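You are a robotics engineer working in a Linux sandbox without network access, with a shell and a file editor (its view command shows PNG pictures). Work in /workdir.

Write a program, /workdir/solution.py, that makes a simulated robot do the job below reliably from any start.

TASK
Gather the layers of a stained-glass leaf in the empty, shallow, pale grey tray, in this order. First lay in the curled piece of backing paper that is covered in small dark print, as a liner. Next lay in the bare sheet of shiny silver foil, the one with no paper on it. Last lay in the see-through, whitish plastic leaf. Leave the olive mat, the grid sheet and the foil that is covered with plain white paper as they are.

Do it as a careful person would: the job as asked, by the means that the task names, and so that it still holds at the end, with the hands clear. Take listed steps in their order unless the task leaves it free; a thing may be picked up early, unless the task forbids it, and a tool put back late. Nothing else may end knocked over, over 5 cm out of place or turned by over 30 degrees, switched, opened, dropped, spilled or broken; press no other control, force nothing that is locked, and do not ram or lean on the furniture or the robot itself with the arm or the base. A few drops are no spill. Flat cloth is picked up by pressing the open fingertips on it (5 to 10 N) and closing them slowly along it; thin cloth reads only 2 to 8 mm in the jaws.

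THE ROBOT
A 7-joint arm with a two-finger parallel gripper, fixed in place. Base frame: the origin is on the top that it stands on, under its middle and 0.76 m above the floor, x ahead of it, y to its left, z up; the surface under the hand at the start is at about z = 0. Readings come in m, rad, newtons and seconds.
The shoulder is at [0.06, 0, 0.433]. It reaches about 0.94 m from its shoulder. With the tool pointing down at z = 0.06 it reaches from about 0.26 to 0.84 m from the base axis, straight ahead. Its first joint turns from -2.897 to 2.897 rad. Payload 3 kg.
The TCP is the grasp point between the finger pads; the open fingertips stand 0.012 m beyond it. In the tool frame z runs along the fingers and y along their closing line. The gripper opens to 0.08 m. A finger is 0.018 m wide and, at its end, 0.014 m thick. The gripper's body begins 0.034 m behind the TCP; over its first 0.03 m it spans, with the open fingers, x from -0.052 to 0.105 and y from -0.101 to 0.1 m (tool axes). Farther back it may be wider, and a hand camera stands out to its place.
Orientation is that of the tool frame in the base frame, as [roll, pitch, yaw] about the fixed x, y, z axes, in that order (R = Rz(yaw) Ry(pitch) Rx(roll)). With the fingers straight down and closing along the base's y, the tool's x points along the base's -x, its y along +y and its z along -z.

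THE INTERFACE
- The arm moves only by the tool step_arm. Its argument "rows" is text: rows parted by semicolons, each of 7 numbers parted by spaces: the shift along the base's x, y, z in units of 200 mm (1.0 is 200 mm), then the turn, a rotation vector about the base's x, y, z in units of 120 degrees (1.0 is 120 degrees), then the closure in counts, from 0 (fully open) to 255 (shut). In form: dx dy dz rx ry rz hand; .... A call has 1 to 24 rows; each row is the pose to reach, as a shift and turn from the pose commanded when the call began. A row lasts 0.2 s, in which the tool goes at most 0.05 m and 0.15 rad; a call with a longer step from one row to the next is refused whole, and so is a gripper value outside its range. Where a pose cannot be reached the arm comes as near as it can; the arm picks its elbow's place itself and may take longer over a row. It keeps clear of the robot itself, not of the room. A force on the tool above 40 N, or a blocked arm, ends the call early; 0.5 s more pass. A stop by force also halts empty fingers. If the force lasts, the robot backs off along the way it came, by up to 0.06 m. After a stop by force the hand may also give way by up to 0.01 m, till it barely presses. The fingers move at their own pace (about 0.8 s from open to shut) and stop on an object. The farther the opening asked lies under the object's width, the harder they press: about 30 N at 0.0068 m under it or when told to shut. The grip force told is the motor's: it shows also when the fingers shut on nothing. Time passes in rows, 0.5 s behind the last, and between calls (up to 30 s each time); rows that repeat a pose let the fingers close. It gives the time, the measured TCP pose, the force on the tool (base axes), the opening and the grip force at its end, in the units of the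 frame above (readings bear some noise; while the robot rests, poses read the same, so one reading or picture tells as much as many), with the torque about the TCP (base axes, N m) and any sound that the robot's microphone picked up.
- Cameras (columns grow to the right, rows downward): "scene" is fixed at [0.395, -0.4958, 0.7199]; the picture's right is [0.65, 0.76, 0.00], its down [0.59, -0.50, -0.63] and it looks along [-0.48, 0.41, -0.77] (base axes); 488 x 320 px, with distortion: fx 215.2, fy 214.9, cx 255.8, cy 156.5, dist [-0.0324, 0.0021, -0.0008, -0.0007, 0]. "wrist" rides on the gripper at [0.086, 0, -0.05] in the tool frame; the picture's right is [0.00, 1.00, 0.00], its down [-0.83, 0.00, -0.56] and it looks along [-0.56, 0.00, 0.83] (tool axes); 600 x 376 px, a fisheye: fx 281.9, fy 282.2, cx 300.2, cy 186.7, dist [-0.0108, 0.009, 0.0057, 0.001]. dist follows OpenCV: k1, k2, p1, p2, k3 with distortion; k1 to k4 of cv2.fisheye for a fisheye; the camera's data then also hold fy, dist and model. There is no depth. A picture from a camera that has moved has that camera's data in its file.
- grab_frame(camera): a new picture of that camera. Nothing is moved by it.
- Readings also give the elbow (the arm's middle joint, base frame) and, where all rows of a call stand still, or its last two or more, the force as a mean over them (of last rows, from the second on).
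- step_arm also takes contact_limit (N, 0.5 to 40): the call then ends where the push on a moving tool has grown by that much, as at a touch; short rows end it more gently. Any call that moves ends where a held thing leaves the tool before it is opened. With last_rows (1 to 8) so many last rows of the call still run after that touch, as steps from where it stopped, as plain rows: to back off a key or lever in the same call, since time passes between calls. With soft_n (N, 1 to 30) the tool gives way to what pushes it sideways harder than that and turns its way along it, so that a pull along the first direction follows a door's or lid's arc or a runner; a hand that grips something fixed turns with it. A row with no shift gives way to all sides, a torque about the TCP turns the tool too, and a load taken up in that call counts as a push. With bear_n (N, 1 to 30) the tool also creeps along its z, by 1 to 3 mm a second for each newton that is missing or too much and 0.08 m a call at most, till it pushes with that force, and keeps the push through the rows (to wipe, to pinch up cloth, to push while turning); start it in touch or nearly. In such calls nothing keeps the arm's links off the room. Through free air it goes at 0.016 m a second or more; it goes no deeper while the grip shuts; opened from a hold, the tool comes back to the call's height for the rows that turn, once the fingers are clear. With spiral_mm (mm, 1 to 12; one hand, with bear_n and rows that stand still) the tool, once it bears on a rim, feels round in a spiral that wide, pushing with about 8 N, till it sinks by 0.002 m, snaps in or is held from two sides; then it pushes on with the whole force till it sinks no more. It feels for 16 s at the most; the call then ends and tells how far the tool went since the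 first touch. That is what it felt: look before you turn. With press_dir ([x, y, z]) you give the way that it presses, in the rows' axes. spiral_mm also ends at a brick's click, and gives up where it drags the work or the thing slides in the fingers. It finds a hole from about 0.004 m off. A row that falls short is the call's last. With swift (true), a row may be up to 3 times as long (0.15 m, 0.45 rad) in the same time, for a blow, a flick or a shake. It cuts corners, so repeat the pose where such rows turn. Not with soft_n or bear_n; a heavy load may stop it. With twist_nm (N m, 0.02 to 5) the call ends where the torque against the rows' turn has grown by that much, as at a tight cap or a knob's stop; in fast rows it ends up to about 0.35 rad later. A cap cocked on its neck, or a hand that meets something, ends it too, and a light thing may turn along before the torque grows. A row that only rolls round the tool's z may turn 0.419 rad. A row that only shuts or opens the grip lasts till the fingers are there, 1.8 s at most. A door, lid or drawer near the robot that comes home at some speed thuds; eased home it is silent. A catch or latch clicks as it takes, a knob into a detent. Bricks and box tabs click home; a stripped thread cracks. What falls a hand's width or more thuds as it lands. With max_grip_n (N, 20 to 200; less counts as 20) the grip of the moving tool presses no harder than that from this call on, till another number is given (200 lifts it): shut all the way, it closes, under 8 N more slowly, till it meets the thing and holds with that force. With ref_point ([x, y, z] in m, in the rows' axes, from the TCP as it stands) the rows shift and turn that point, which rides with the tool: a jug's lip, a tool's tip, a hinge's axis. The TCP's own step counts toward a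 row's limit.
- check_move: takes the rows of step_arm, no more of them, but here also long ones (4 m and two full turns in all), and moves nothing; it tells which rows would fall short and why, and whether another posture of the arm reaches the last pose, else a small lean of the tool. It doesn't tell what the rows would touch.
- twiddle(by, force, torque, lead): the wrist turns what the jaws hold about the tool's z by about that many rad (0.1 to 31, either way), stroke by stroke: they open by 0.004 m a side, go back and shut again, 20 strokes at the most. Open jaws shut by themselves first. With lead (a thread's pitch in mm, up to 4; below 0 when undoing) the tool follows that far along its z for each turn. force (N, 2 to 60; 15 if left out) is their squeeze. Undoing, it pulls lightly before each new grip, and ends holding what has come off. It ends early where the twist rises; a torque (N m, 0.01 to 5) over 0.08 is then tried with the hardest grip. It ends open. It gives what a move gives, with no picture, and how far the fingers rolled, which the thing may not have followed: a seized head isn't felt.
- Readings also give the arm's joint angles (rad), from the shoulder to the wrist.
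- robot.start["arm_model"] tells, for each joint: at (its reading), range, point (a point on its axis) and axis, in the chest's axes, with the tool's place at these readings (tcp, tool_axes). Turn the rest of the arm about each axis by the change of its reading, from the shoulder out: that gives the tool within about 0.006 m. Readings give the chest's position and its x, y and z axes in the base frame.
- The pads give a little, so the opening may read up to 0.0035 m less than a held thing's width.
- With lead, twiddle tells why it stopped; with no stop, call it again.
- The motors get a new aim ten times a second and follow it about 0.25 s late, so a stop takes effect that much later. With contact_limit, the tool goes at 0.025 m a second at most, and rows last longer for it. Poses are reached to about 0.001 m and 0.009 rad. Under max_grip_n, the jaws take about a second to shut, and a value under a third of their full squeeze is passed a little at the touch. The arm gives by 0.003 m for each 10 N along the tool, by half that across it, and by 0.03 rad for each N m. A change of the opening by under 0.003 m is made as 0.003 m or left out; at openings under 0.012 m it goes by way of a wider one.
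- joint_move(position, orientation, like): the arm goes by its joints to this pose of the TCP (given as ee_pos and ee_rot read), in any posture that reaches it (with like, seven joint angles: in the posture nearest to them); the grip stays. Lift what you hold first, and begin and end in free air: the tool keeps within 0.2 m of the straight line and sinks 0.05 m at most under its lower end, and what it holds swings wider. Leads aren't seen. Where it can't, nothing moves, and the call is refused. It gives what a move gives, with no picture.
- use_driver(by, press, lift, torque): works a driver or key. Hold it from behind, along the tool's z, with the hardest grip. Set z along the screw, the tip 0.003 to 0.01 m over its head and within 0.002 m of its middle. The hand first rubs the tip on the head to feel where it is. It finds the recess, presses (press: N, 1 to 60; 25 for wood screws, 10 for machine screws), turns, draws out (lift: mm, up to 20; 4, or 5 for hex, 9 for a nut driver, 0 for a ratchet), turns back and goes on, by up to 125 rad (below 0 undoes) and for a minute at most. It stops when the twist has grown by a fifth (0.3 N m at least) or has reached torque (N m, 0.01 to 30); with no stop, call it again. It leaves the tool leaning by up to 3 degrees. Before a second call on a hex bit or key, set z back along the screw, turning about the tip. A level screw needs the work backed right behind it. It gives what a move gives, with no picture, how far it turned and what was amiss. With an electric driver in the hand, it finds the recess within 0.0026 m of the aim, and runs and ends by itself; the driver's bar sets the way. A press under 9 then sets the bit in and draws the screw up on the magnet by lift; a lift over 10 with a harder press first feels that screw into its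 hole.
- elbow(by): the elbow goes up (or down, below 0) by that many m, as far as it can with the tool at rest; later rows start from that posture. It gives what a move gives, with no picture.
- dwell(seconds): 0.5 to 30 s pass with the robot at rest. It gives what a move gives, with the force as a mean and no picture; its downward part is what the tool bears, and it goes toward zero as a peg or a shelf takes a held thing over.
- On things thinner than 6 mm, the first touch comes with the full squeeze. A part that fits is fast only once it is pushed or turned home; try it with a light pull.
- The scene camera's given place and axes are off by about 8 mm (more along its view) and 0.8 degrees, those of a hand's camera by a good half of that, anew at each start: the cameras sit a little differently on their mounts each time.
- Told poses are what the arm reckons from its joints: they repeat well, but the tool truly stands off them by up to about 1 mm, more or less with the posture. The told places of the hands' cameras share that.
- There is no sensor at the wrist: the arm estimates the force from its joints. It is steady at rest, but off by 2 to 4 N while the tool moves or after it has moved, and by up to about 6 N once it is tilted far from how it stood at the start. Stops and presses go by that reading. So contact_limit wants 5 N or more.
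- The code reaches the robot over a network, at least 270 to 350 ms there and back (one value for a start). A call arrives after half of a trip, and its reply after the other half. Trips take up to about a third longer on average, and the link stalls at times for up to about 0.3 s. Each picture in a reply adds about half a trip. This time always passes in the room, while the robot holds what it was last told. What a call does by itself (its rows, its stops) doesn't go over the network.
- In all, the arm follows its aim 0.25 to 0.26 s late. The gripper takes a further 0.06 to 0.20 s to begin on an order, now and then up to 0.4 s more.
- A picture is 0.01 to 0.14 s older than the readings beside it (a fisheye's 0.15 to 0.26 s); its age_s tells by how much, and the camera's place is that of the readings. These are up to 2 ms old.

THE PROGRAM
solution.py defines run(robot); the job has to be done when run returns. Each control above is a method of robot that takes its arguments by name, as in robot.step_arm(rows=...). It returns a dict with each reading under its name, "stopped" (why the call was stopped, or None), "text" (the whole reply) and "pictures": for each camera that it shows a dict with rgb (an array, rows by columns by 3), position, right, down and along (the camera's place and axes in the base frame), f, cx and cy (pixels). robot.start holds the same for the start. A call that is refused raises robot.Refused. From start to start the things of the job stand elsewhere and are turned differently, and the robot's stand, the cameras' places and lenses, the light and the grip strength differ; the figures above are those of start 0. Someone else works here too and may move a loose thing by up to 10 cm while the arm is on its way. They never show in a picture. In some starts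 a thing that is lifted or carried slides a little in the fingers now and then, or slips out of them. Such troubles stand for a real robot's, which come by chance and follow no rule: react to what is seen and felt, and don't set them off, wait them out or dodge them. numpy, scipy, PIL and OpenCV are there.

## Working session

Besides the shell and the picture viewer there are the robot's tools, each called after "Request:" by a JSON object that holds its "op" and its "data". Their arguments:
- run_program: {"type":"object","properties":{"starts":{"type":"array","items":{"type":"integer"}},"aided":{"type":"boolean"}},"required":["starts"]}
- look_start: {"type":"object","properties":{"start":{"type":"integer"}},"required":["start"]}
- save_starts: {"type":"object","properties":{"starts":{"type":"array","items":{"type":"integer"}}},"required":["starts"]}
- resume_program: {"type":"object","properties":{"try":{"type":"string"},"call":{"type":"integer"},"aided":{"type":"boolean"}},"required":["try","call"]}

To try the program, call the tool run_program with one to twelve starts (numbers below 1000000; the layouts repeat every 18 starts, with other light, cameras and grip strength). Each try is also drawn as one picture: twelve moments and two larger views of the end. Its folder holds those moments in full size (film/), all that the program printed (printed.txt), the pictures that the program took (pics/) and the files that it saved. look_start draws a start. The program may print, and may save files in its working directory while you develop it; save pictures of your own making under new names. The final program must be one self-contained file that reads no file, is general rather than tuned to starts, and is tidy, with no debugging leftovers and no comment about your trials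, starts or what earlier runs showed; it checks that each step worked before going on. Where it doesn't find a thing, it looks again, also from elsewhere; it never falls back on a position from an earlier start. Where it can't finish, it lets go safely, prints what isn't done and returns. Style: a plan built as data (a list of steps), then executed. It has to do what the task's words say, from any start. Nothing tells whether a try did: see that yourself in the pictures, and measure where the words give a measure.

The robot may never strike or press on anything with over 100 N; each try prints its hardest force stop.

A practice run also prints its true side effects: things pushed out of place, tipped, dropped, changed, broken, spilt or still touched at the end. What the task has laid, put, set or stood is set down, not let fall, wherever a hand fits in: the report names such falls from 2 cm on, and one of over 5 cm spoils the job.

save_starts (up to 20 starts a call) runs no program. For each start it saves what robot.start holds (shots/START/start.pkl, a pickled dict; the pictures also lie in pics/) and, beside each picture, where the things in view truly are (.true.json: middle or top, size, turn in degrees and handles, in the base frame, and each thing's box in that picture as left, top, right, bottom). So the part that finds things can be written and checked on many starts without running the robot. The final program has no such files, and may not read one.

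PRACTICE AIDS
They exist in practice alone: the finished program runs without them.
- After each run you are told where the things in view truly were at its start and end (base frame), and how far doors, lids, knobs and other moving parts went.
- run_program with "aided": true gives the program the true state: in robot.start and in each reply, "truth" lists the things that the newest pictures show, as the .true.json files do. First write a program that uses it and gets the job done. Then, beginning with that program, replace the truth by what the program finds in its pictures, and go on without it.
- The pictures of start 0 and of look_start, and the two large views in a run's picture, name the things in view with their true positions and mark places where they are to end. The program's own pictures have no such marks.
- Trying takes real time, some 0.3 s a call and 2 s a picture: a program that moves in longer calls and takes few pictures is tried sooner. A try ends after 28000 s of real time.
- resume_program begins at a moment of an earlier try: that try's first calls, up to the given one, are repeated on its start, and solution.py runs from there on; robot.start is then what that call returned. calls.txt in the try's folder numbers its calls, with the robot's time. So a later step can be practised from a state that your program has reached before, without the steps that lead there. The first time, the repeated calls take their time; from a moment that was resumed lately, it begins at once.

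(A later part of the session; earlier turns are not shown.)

View /workdir/pics/scenes_a.png

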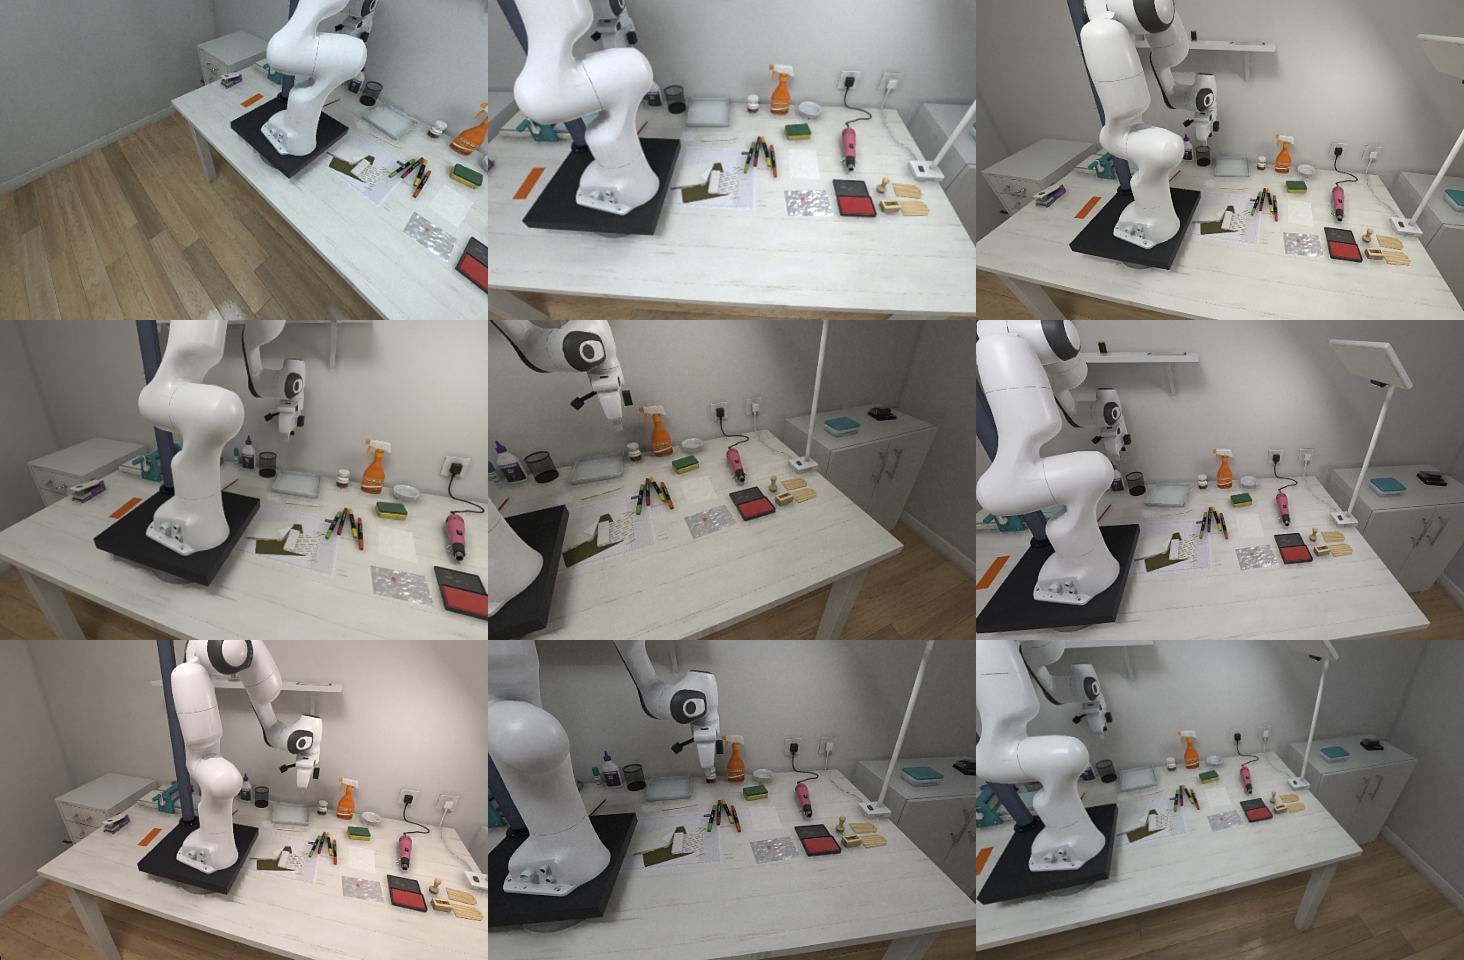

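View /workdir/pics/wr_a.png

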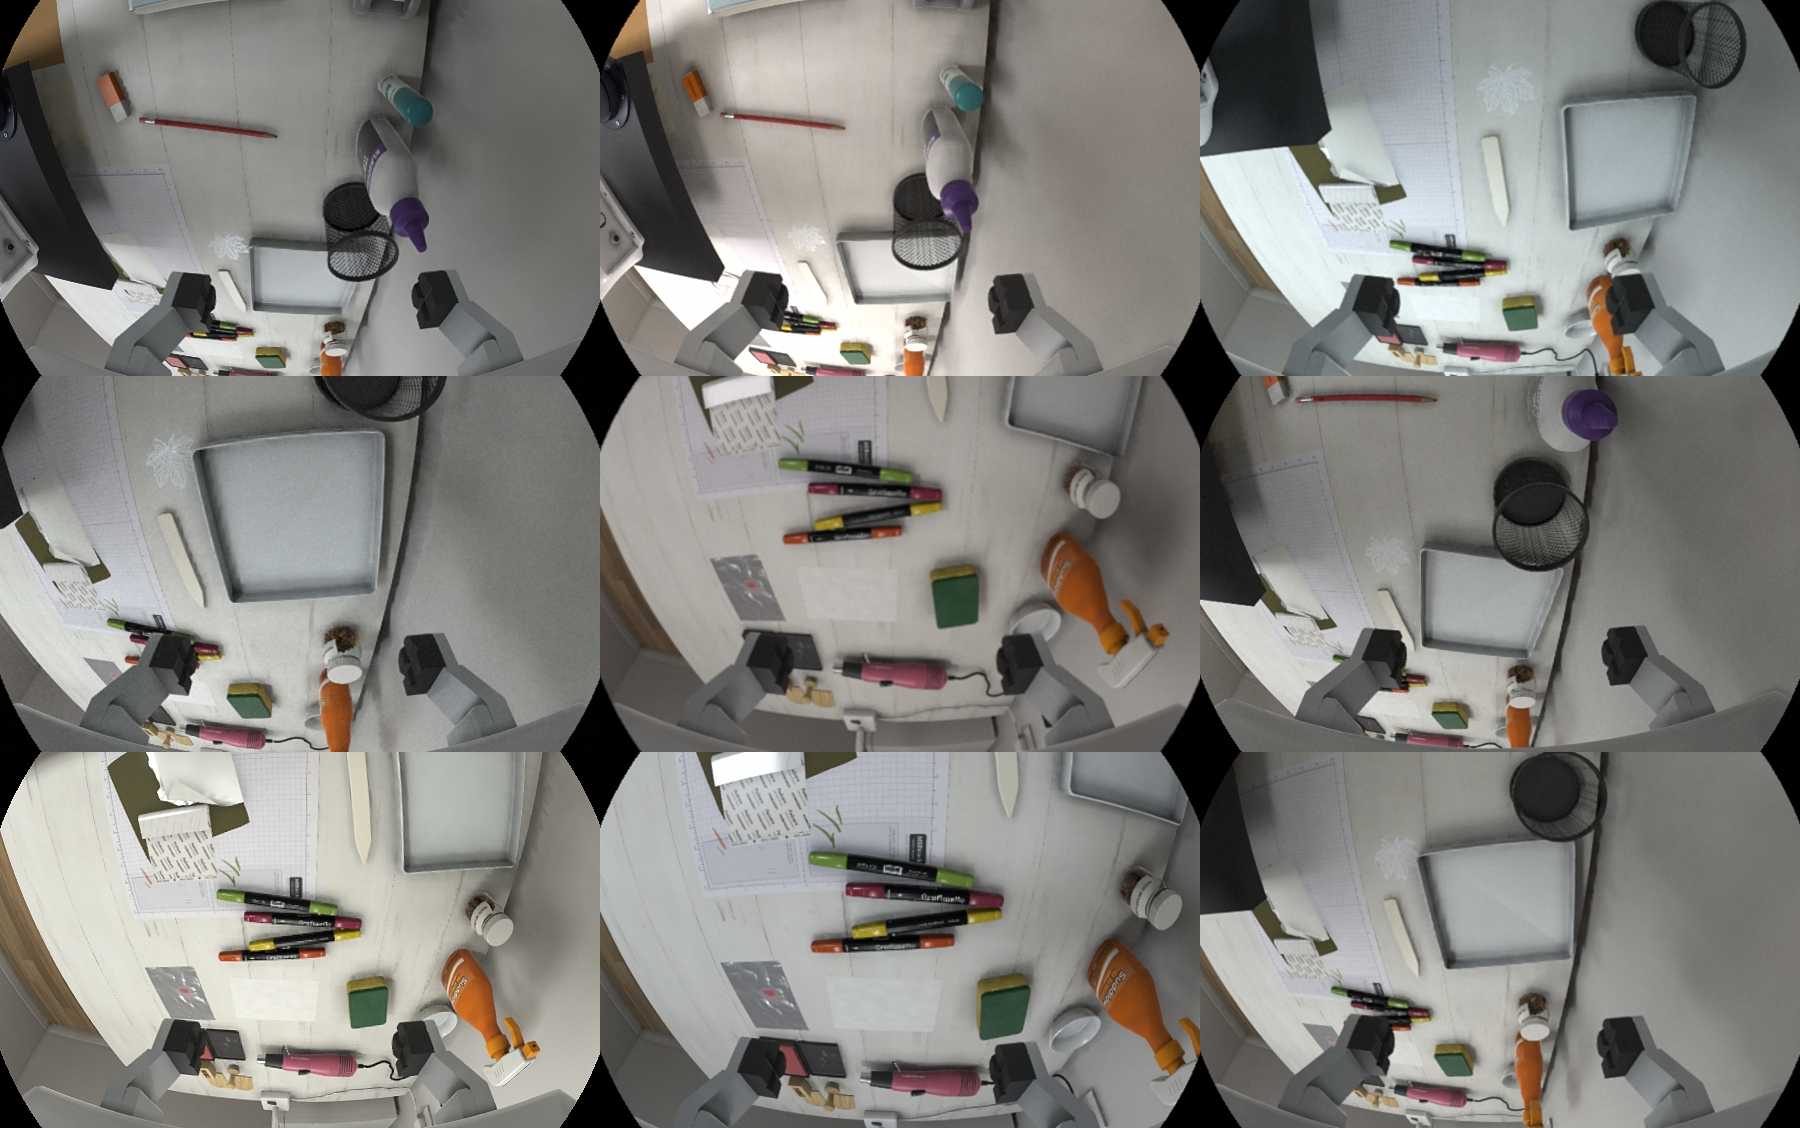

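View /workdir/pics/wr_b.png

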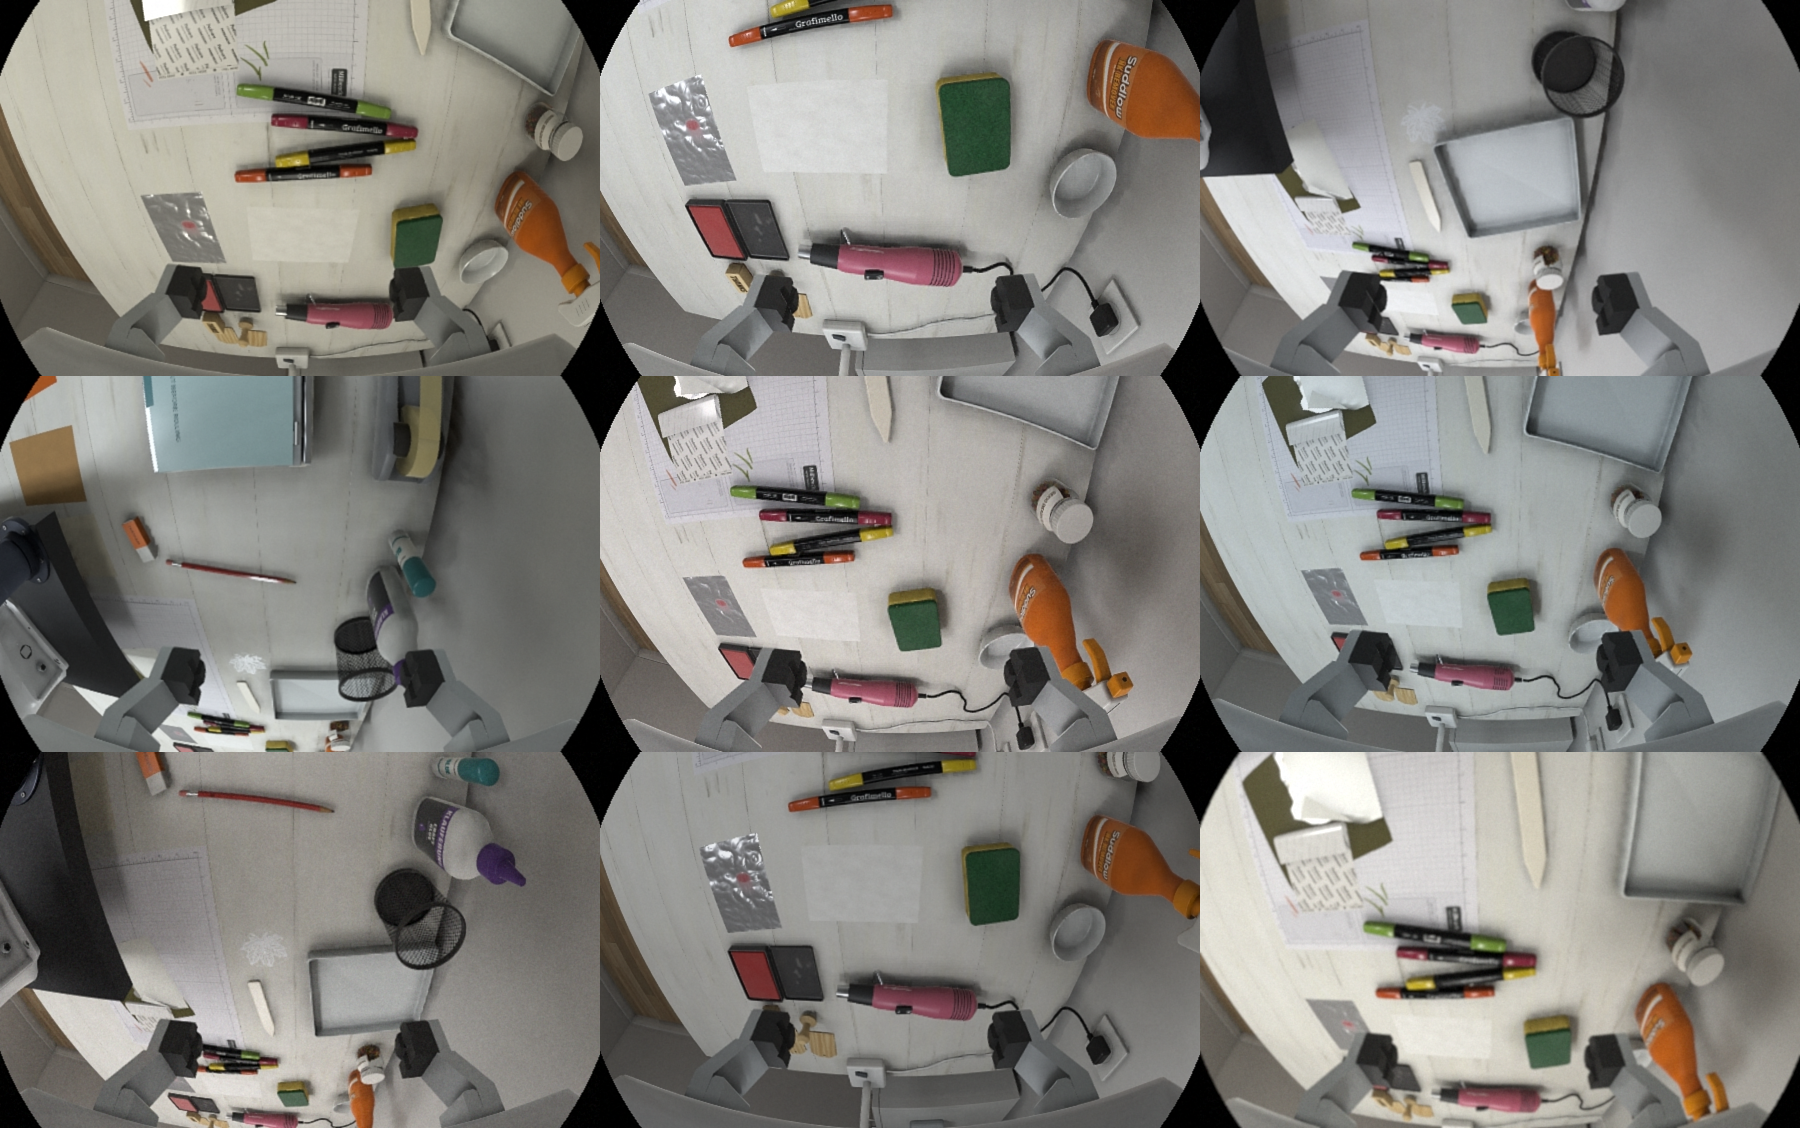

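Request:
{"op": "look_start", "data": {"start": 16}}

```text
clock: 0.0
ee_pos: [0.4849, 0.268, 0.2686]
ee_rot: [-3.141, 0.0, -3.141]
wrist_force: [0.0, 0.0, 0.0]
ft_torque: [0.0, 0.0, 0.0]
gripper_width: 0.0802
gripper_force: 0.1
joint angles: [0.555, 0.124, 0.009, 2.386, -0.002, 0.632, 0.564]
elbow: [0.162, 0.0639, 0.7359]
chest position: [0.0001, 0.0, 0.433]
chest axes: [[1.0, 0.0, 0.0], [0.0, 1.0, 0.0], [0.0, 0.0, 1.0]]
pictures: runs/002_start16/pics/000_scene.png, runs/002_start16/pics/000_wrist.png
```

```bash
mkdir -p /workdir/dev; cd /workdir; cat > dev/lib.py <<'EOF'
import numpy as np, cv2, pickle
from scipy.spatial.transform import Rotation as Rot

DOWN = np.diag([-1.0, 1.0, -1.0])
def Rz(a): return Rot.from_euler('z', a).as_matrix()
def tool(yaw_deg, pitch_deg=0.0, roll_deg=0.0):
    """pitch>0: fingers point back toward the camera side (camera looks more steeply down)."""
    return Rz(np.radians(yaw_deg)) @ Rot.from_euler('y', np.radians(pitch_deg)).as_matrix() @ Rot.from_euler('x', np.radians(roll_deg)).as_matrix() @ DOWN
def counts(w): return int(round(np.clip(255*(1-w/0.08),0,255)))

class Arm:
    def __init__(s, robot):
        s.r = robot; s.last = robot.start
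        s.p = np.array(robot.start['ee_pos'], float)
        s.R = Rot.from_euler('xyz', robot.start['ee_rot']).as_matrix()
        s.g = counts(robot.start['gripper_width']) if robot.start['gripper_force']<5 else 255
        s.n = 0; s.truth = {}; s.shots=[]
        s.note(robot.start)
    def note(s, rep):
        s.last = rep
        for t in rep.get('truth', []) or []:
            s.truth[t['name']] = t
    def sync(s):
        s.p = np.array(s.last['ee_pos'], float)
        s.R = Rot.from_euler('xyz', s.last['ee_rot']).as_matrix()
    def send(s, poses, **kw):
        rows = []
        for p, R, g in poses:
            d = (np.asarray(p) - s.p)/0.2
            rv = Rot.from_matrix(R @ s.R.T).as_rotvec()/np.radians(120)
            rows.append(' '.join(f'{v:.5f}' for v in (*d, *rv)) + f' {int(g)}')
        rep = s.r.step_arm(rows='; '.join(rows), **kw)
        s.note(rep)
        s.p, s.R, s.g = np.array(poses[-1][0], float), poses[-1][1], poses[-1][2]
        if rep['stopped'] or 'bear_n' in kw: s.sync()
        return rep
    def move(s, p=None, R=None, g=None, step=0.04, turn=0.13, **kw):
        p = s.p if p is None else np.array(p, float); R = s.R if R is None else R; g = s.g if g is None else g
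        rv = Rot.from_matrix(R @ s.R.T).as_rotvec()
        n = int(max(1, np.ceil(np.linalg.norm(p-s.p)/step), np.ceil(np.linalg.norm(rv)/turn)))
        poses = [(s.p+(p-s.p)*k/n, Rot.from_rotvec(rv*k/n).as_matrix() @ s.R, g) for k in range(1, n+1)]
        for i in range(0, n, 20):
            rep = s.send(poses[i:i+20], **kw)
            if rep['stopped']: print('STOP', rep['stopped']); break
        return rep
    def show(s, tag=''):
        r = s.last
        print(tag, 't', r['clock'], 'pos', r['ee_pos'], 'cmd', np.round(s.p,4), 'rot', r['ee_rot'], 'F', r['wrist_force'], 'w', r['gripper_width'], r['gripper_force'], 'stop', r['stopped'])
    def snap(s, tag, cam='wrist'):
        rep = s.r.grab_frame(camera=cam); s.note(rep)
        pic = rep['pictures'][cam]
        s.n += 1
        name = f'x{s.n:02d}_{tag}'
        cv2.imwrite(name+'.png', pic['rgb'][..., ::-1])
        pickle.dump({'pic': pic, 'truth': rep.get('truth'), 'ee_pos': s.last.get('ee_pos'), 'ee_rot': s.last.get('ee_rot')}, open(name+'.pkl', 'wb'))
        return pic
    def tell(s, *names):
        for n, t in s.truth.items():
            if any(k in n for k in names): print('   ', n, {k: v for k, v in t.items() if k in ('centre','top_z','own_corners','lies_open')})
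EOF
cat > dev/e1.py <<'EOF'
def run(robot):
    a = Arm(robot)
    print([k for k in dir(robot) if not k.startswith('_')])
    r = a.move([0.33,0.3,0.25], tool(0)); print(r['text']); print(r.keys(), r['pictures'].keys())
    a.move([0.36,0.19,0.15], tool(0)); a.show(); a.snap('paper_hi')
    a.move([0.34,0.17,0.06], tool(0)); a.show(); a.snap('paper_lo')
    a.move([0.34,0.17,0.12], tool(0)); 
    a.move([0.30,0.165,0.10], tool(90)); a.show(); a.snap('paper_90')
    a.move([0.29,0.15,0.04], tool(90)); a.show(); a.snap('paper_90lo')
    a.move([0.32,0.165,0.12], tool(90));
    a.move([0.30,0.165,0.12], tool(180)); a.show(); a.snap('paper_180')
    a.move([0.40,0.165,0.15], tool(90));
    a.move([0.60,0.10,0.12], tool(0)); a.show(); a.snap('foil_hi')
    a.move([0.59,0.10,0.05], tool(0)); a.show(); a.snap('foil_lo')
    a.move([0.55,0.15,0.2], tool(0));
    a.move([0.2,0.4,0.2], tool(45));
    a.move([0.135,0.41,0.12], tool(90)); a.show(); a.snap('leaf_hi')
    a.move([0.135,0.405,0.04], tool(90)); a.show(); a.snap('leaf_lo')
    a.move([0.2,0.45,0.2], tool(90)); a.show(); a.snap('tray')
    a.snap('scene','scene')
    a.tell('paper','foil','leaf','tray','mat')
EOF
cat > dev/mk.sh <<'EOF'
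#!/bin/bash
cd /workdir; cat dev/lib.py "$@" > solution.py
EOF
chmod +x dev/mk.sh; dev/mk.sh dev/e1.py
```

```text
(no output)
```

Request:
{"op": "run_program", "data": {"starts": [7], "aided": true}}

```text
start 7: the program ran to its end; ended at 40 s after 27 calls; force stops 0; side effects: none; picture: runs/003_start7/film.png
truly, at the start (base frame, m): printed backing paper middle [0.298, 0.165, 0.004], its own corners [[0.289, 0.118, 0.01], [0.357, 0.119, 0.001], [0.356, 0.213, 0.0], [0.287, 0.212, 0.01]], 77% lying open; marker tray middle [0.205, 0.537, 0.011], turned 1.0 degrees; flat foil piece middle [0.58, 0.1, 0.0], its own corners [[0.514, 0.045, 0.0], [0.653, 0.055, 0.0], [0.646, 0.155, 0.0], [0.507, 0.145, 0.0]], 100% lying open; uncolored acetate leaf middle [0.135, 0.402, 0.0], its own corners [[0.101, 0.393, 0.0], [0.145, 0.367, 0.0], [0.164, 0.41, 0.0], [0.127, 0.436, 0.0]], 100% lying open; marker middle [0.384, 0.274, 0.008], turned 5.0 degrees; brush tip cap middle [0.41, 0.263, 0.008], turned 176.0 degrees; marker middle [0.413, 0.308, 0.008], turned 176.0 degrees; fine tip cap middle [0.397, 0.35, 0.008], turned 28.0 degrees; brush tip cap middle [0.377, 0.229, 0.008], turned -23.0 degrees; marker middle [0.449, 0.31, 0.007], turned 9.0 degrees; brush tip cap middle [0.457, 0.265, 0.007], turned 9.0 degrees; marker middle [0.475, 0.261, 0.007], turned -176.0 degrees; fine tip cap middle [0.47, 0.338, 0.007], turned -176.0 degrees; fine tip cap middle [0.419, 0.385, 0.007], turned 176.0 degrees; fine tip cap middle [0.437, 0.386, 0.007], turned 9.0 degrees; brush tip cap middle [0.478, 0.216, 0.007], turned -176.0 degrees
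truly, at the end (base frame, m): printed backing paper middle [0.298, 0.165, 0.004], its own corners [[0.289, 0.118, 0.01], [0.357, 0.119, 0.001], [0.356, 0.213, 0.0], [0.287, 0.212, 0.01]], 77% lying open; marker tray middle [0.205, 0.537, 0.011], turned 1.0 degrees; flat foil piece middle [0.58, 0.1, 0.0], its own corners [[0.514, 0.045, 0.0], [0.653, 0.055, 0.0], [0.646, 0.155, 0.0], [0.507, 0.145, 0.0]], 100% lying open; uncolored acetate leaf middle [0.135, 0.402, 0.0], its own corners [[0.101, 0.393, 0.0], [0.145, 0.367, 0.0], [0.164, 0.41, 0.0], [0.127, 0.436, 0.0]], 100% lying open; bone folder middle [0.263, 0.39, 0.003], turned 8.0 degrees; pen pot middle [0.05, 0.585, 0.049], turned 0.0 degrees; lid middle [0.39, 0.59, 0.066], turned 0.0 degrees; bead jar middle [0.39, 0.59, 0.034], turned 0.0 degrees; fine tip cap middle [0.397, 0.35, 0.008], turned 28.0 degrees; fine tip cap middle [0.419, 0.385, 0.007], turned 176.0 degrees; alcohol spray bottle trigger middle [0.469, 0.59, 0.18], turned to -0.0 degrees (shut 0.0, open 20.0); fine tip cap middle [0.437, 0.386, 0.007], turned 9.0 degrees; marker middle [0.384, 0.274, 0.008], turned 5.0 degrees; marker middle [0.413, 0.308, 0.008], turned 176.0 degrees; grid paper sheet middle [0.198, 0.2, 0.0], its own corners [[-0.018, 0.06, 0.0], [0.414, 0.06, 0.0], [0.414, 0.34, 0.0], [-0.018, 0.34, 0.0]], 100% lying open; white backing paper middle [0.191, 0.195, 0.003], its own corners [[0.13, 0.134, 0.001], [0.221, 0.18, 0.018], [0.257, 0.255, 0.007], [0.11, 0.222, 0.001]], 95% lying open
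truly, parts that move: heat tool switch turns from -12 (shut) to 12 (open) degrees: -12 at the start, -12 to -12 on the way, -12 at the end; alcohol spray bottle trigger turns from 0 (shut) to 20 (open) degrees: -0 at the start, -0 to -0 on the way, -0 at the end
0.5, 0.8, 0.5] w 0.08 0.1 stop None
 t 12.2 pos [0.2896, 0.1506, 0.0401] cmd [0.29 0.15 0.04] rot [3.14, 0.0, -1.571] F [0.1, 2.4, 0.5] w 0.08 0.0 stop None
 t 17.7 pos [0.2998, 0.1651, 0.1204] cmd [0.3   0.165 0.12 ] rot [3.138, 0.0, 0.007] F [1.0, 0.5, 1.1] w 0.08 0.1 stop None
 t 25.2 pos [0.6001, 0.0999, 0.1197] cmd [0.6  0.1  0.12] rot [3.14, -0.003, 3.14] F [-0.6, -0.2, 0.9] w 0.08 0.0 stop None
 t 26.9 pos [0.5902, 0.1004, 0.0503] cmd [0.59 0.1  0.05] rot [3.14, -0.003, -3.141] F [-0.5, -0.2, 1.5] w 0.08 0.1 stop None
 t 34.7 pos [0.1346, 0.4099, 0.1197] cmd [0.135 0.41  0.12 ] rot [-3.138, 0.0, -1.566] F [0.0, -1.1, 0.4] w 0.08 0.1 stop None
 t 36.7 pos [0.135, 0.4048, 0.0399] cmd [0.135 0.405 0.04 ] rot [3.141, -0.002, -1.571] F [-1.0, -0.6, 0.1] w 0.08 0.1 stop None
 t 39.1 pos [0.2003, 0.4498, 0.2006] cmd [0.2  0.45 0.2 ] rot [3.141, -0.002, -1.571] F [-0.6, 0.0, 0.0] w 0.08 0.1 stop None
    printed backing paper {'centre': [0.298, 0.165, 0.004], 'top_z': 0.011, 'own_corners': [[0.289, 0.118, 0.01], [0.357, 0.119, 0.001], [0.356, 0.213, 0.0], [0.287, 0.212, 0.01]], 'lies_open': 0.77}
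    marker tray {'centre': [0.205, 0.537, 0.011]}
    flat foil piece {'centre': [0.58, 0.1, 0.0], 'top_z': 0.0, 'own_corners': [[0.514, 0.045, 0.0], [0.653, 0.055, 0.0], [0.646, 0.155, 0.0], [0.507, 0.145, 0.0]], 'lies_open': 1.0}
    uncolored acetate leaf {'centre': [0.135, 0.402, 0.0], 'top_z': 0.0, 'own_corners': [[0.101, 0.393, 0.0], [0.145, 0.367, 0.0], [0.164, 0.41, 0.0], [0.127, 0.436, 0.0]], 'lies_open': 1.0}
    silicone mat {'centre': [0.233, 0.167, 0.001], 'top_z': 0.001, 'own_corners': [[0.184, 0.074, 0.001], [0.326, 0.118, 0.001], [0.283, 0.26, 0.001], [0.14, 0.216, 0.001]], 'lies_open': 1.0}
    grid paper sheet {'centre': [0.198, 0.2, 0.0], 'top_z': 0.0, 'own_corners': [[-0.018, 0.06, 0.0], [0.414, 0.06, 0.0], [0.414, 0.34, 0.0], [-0.018, 0.34, 0.0]], 'lies_open': 1.0}
    white backing paper {'centre': [0.191, 0.195, 0.003], 'top_z': 0.018, 'own_corners': [[0.13, 0.134, 0.001], [0.221, 0.18, 0.018], [0.257, 0.255, 0.007], [0.11, 0.222, 0.001]], 'lies_open': 0.95}
    crinkled foil piece {'centre': [0.186, 0.184, 0.002], 'top_z': 0.004, 'own_corners': [[0.131, 0.123, 0.0], [0.243, 0.15, 0.004], [0.239, 0.244, 0.004], [0.115, 0.216, 0.001]], 'lies_open': 1.0}
    card with a powdered leaf {'centre': [0.585, 0.275, 0.0], 'top_z': 0.0, 'own_corners': [[0.635, 0.199, 0.0], [0.64, 0.347, 0.0], [0.535, 0.351, 0.0], [0.53, 0.203, 0.0]], 'lies_open': 1.0}
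```

```bash
cd /workdir; ls runs/003_start7 runs/003_start7/pics | head -70; head -30 runs/003_start7/printed.txt; cat > dev/mont.py <<'EOF'
import sys,cv2,numpy as np,glob
out=sys.argv[1]; cols=int(sys.argv[2]); sc=float(sys.argv[3]); fs=sys.argv[4:]
ims=[]
for f in fs:
    im=cv2.imread(f); 
    if im.shape[:2]!=(376,600): im=cv2.resize(im,(600,376),interpolation=cv2.INTER_CUBIC)
    im=cv2.resize(im,None,fx=sc,fy=sc,interpolation=cv2.INTER_CUBIC if sc>1 else cv2.INTER_AREA)
    cv2.putText(im,f.split('/')[-1][:-4],(5,15),0,0.5,(0,255,255),1); ims.append(im)
while len(ims)%cols: ims.append(np.zeros_like(ims[0]))
cv2.imwrite(out,np.vstack([np.hstack(ims[i:i+cols]) for i in range(0,len(ims),cols)]))
EOF
python3 dev/mont.py pics/m.png 3 1.0 runs/003_start7/x*.png
```

```text
runs/003_start7:
calls.txt
film
film.png
pics
printed.txt
solution.py
x01_paper_hi.pkl
x01_paper_hi.png
x02_paper_lo.pkl
x02_paper_lo.png
x03_paper_90.pkl
x03_paper_90.png
x04_paper_90lo.pkl
x04_paper_90lo.png
x05_paper_180.pkl
x05_paper_180.png
x06_foil_hi.pkl
x06_foil_hi.png
x07_foil_lo.pkl
x07_foil_lo.png
x08_leaf_hi.pkl
x08_leaf_hi.png
x09_leaf_lo.pkl
x09_leaf_lo.png
x10_tray.pkl
x10_tray.png
x11_scene.pkl
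x11_scene.png

runs/003_start7/pics:
000_scene.json
000_scene.png
000_wrist.json
000_wrist.png
003_wrist.json
003_wrist.png
005_wrist.json
005_wrist.png
010_wrist.json
010_wrist.png
012_wrist.json
012_wrist.png
016_wrist.json
016_wrist.png
020_wrist.json
020_wrist.png
022_wrist.json
022_wrist.png
027_wrist.json
027_wrist.png
029_wrist.json
029_wrist.png
032_wrist.json
032_wrist.png
033_scene.json
033_scene.png
['Refused', 'start']
clock: 1.1
ee_pos: [0.3296, 0.3002, 0.2505]
ee_rot: [3.141, 0.004, 3.141]
wrist_force: [-0.3, -0.2, -0.2]
ft_torque: [0.08, -0.03, 0.21]
gripper_width: 0.08
gripper_force: 0.1
joint angles: [0.782, -0.077, 0.059, 2.717, 0.005, 0.497, 0.836]
elbow: [0.0978, 0.0439, 0.754]
joints allow a turn about the tool's z of: [1.222, -4.538]
chest position: [-0.0002, 0.0003, 0.4329]
chest axes: [[1.0, 0.0, 0.0], [0.0, 1.0, 0.0], [0.0, 0.0, 1.0]]
dict_keys(['stopped', 'text', 'clock', 'ee_pos', 'ee_rot', 'wrist_force', 'ft_torque', 'gripper_width', 'gripper_force', 'joint angles', 'elbow', "joints allow a turn about the tool's z of", 'chest position', 'chest axes', 'truth', 'pictures']) dict_keys([])
 t 2.9 pos [0.3597, 0.1895, 0.1498] cmd [0.36 0.19 0.15] rot [-3.141, 0.0, -3.141] F [-0.6, 1.1, 0.3] w 0.08 0.0 stop None
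 t 5.0 pos [0.3398, 0.1699, 0.0605] cmd [0.34 0.17 0.06] rot [-3.141, 0.0, -3.14] F [-0.1, 0.6, 0.3] w 0.08 0.1 stop None
 t 10.4 pos [0.2998, 0.1653, 0.0995] cmd [0.3   0.165 0.1  ] rot [3.14, -0.002, -1.565] F [-0.5, 0.8, 0.5] w 0.08 0.1 stop None
 t 12.2 pos [0.2896, 0.1506, 0.0401] cmd [0.29 0.15 0.04] rot [3.14, 0.0, -1.571] F [0.1, 2.4, 0.5] w 0.08 0.0 stop None
 t 17.7 pos [0.2998, 0.1651, 0.1204] cmd [0.3   0.165 0.12 ] rot [3.138, 0.0, 0.007] F [1.0, 0.5, 1.1] w 0.08 0.1 stop None
 t 25.2 pos [0.6001, 0.0999, 0.1197] cmd [0.6  0.1  0.12] rot [3.14, -0.003, 3.14] F [-0.6, -0.2, 0.9] w 0.08 0.0 stop None
 t 26.9 pos [0.5902, 0.1004, 0.0503] cmd [0.59 0.1  0.05] rot [3.14, -0.003, -3.141] F [-0.5, -0.2, 1.5] w 0.08 0.1 stop None
 t 34.7 pos [0.1346, 0.4099, 0.1197] cmd [0.135 0.41  0.12 ] rot [-3.138, 0.0, -1.566] F [0.0, -1.1, 0.4] w 0.08 0.1 stop None
 t 36.7 pos [0.135, 0.4048, 0.0399] cmd [0.135 0.405 0.04 ] rot [3.141, -0.002, -1.571] F [-1.0, -0.6, 0.1] w 0.08 0.1 stop None
 t 39.1 pos [0.2003, 0.4498, 0.2006] cmd [0.2  0.45 0.2 ] rot [3.141, -0.002, -1.571] F [-0.6, 0.0, 0.0] w 0.08 0.1 stop None
    printed backing paper {'centre': [0.298, 0.165, 0.004], 'top_z': 0.011, 'own_corners': [[0.289, 0.118, 0.01], [0.357, 0.119, 0.001], [0.356, 0.213, 0.0], [0.287, 0.212, 0.01]], 'lies_open': 0.77}
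    marker tray {'centre': [0.205, 0.537, 0.011]}
    flat foil piece {'centre': [0.58, 0.1, 0.0], 'top_z': 0.0, 'own_corners': [[0.514, 0.045, 0.0], [0.653, 0.055, 0.0], [0.646, 0.155, 0.0], [0.507, 0.145, 0.0]], 'lies_open': 1.0}
    uncolored acetate leaf {'centre': [0.135, 0.402, 0.0], 'top_z': 0.0, 'own_corners': [[0.101, 0.393, 0.0], [0.145, 0.367, 0.0], [0.164, 0.41, 0.0], [0.127, 0.436, 0.0]], 'lies_open': 1.0}
    silicone mat {'centre': [0.233, 0.167, 0.001], 'top_z': 0.001, 'own_corners': [[0.184, 0.074, 0.001], [0.326, 0.118, 0.001], [0.283, 0.26, 0.001], [0.14, 0.216, 0.001]], 'lies_open': 1.0}
    grid paper sheet {'centre': [0.198, 0.2, 0.0], 'top_z': 0.0, 'own_corners': [[-0.018, 0.06, 0.0], [0.414, 0.06, 0.0], [0.414, 0.34, 0.0], [-0.018, 0.34, 0.0]], 'lies_open': 1.0}
```

View /workdir/pics/m.png

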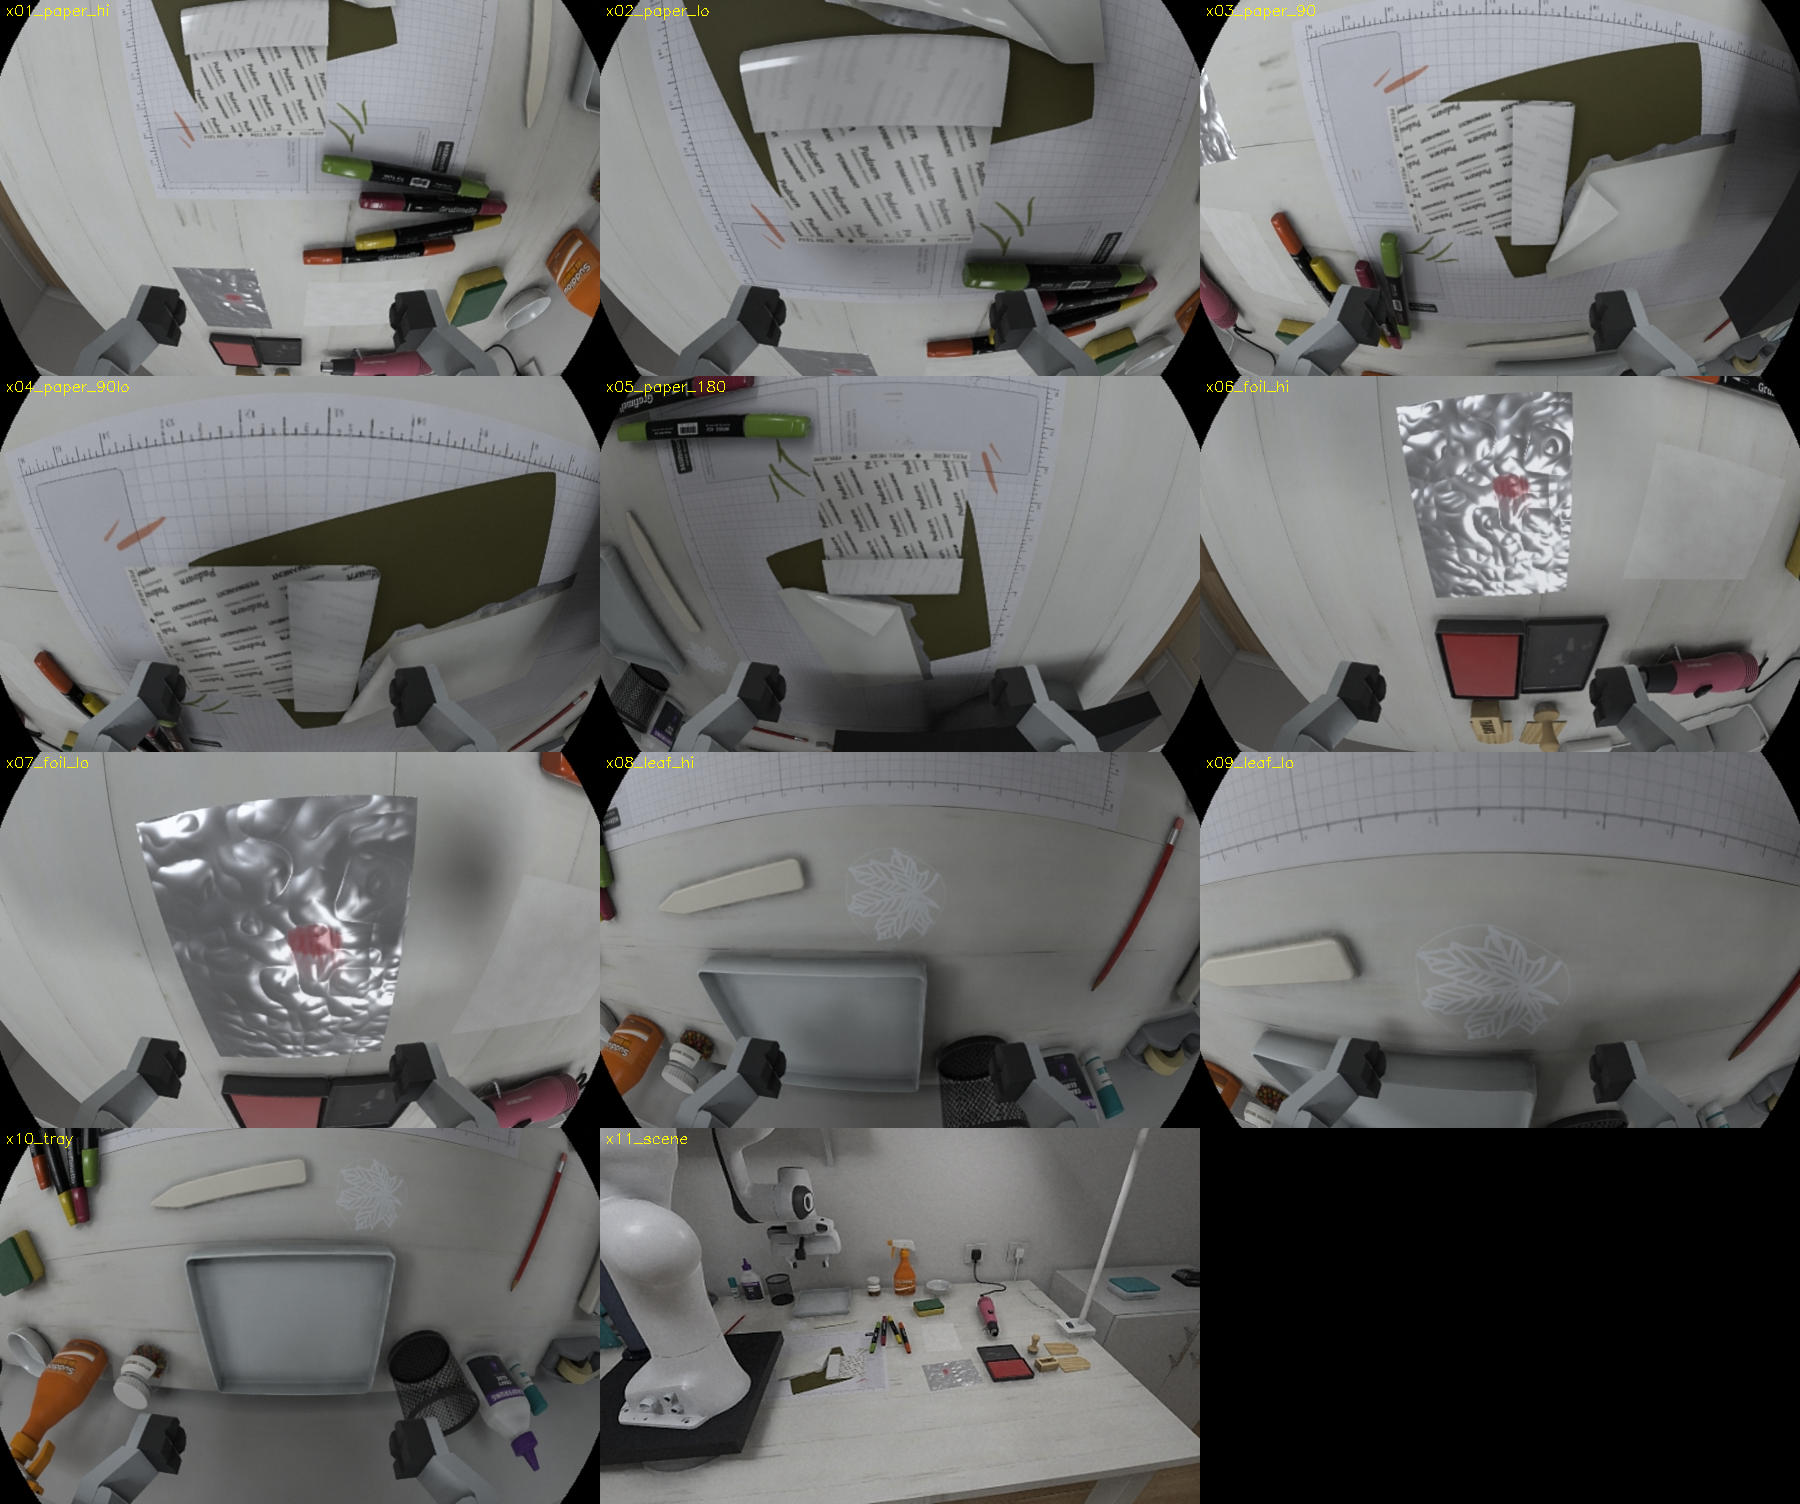

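View /workdir/runs/003_start7/film.png

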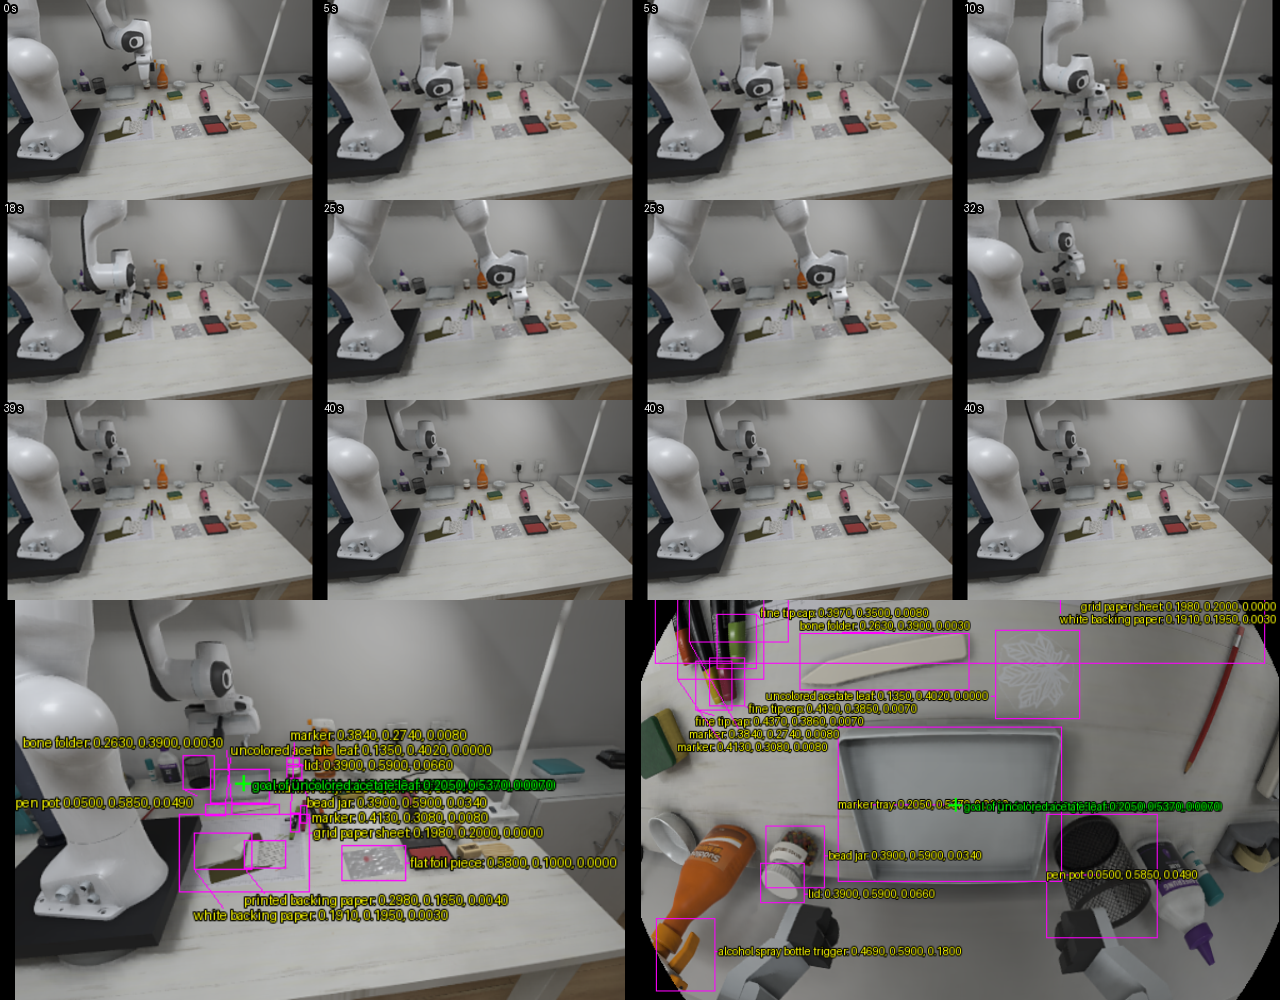

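```bash
cd /workdir; cat >> dev/lib.py <<'EOF'

def pinch(a, xy, yaw, w=0.04, force=7, n=12, tag='', wend=0.0):
    a.move([xy[0], xy[1], 0.06], tool(yaw), counts(w)); 
    a.move([xy[0], xy[1], 0.02], tool(yaw)); a.show('above')
    a.send([([xy[0], xy[1], 0.02-0.002*k], a.R, a.g) for k in range(1, 8)], contact_limit=5); a.show('touch')
    a.send([(a.p, a.R, a.g)]*6, bear_n=force); a.show('bear')
    a.snap(tag+'_down')
    gs = np.linspace(a.g, counts(wend), n+1)[1:]
    a.send([(a.p, a.R, g) for g in gs]+[(a.p, a.R, gs[-1])]*3, bear_n=force); a.show('closed')
    a.snap(tag+'_closed')
EOF
cat > dev/e2.py <<'EOF'
def run(robot):
    a = Arm(robot)
    a.move([0.36,0.19,0.15], tool(0))
    for tag, xy, yaw, key in (('paper',(0.325,0.165),0,'printed'),('foil',(0.58,0.10),0,'flat foil'),('leaf',(0.135,0.402),90,'acetate')):
        a.move([xy[0],xy[1],0.15], tool(yaw))
        pinch(a, xy, yaw, tag=tag); a.tell(key)
        a.move(a.p+[0,0,0.02], step=0.005); a.move(a.p+[0,0,0.05], step=0.015); a.show('lifted'); a.snap(tag+'_lift'); a.tell(key, 'mat', 'grid')
        a.move([xy[0],xy[1],0.018], step=0.015); a.move(g=counts(0.04)); a.move([xy[0],xy[1],0.10]); a.snap(tag+'_released'); a.tell(key)
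        a.move([xy[0],xy[1],0.15])
EOF
dev/mk.sh dev/e2.py
```

```text
(no output)
```

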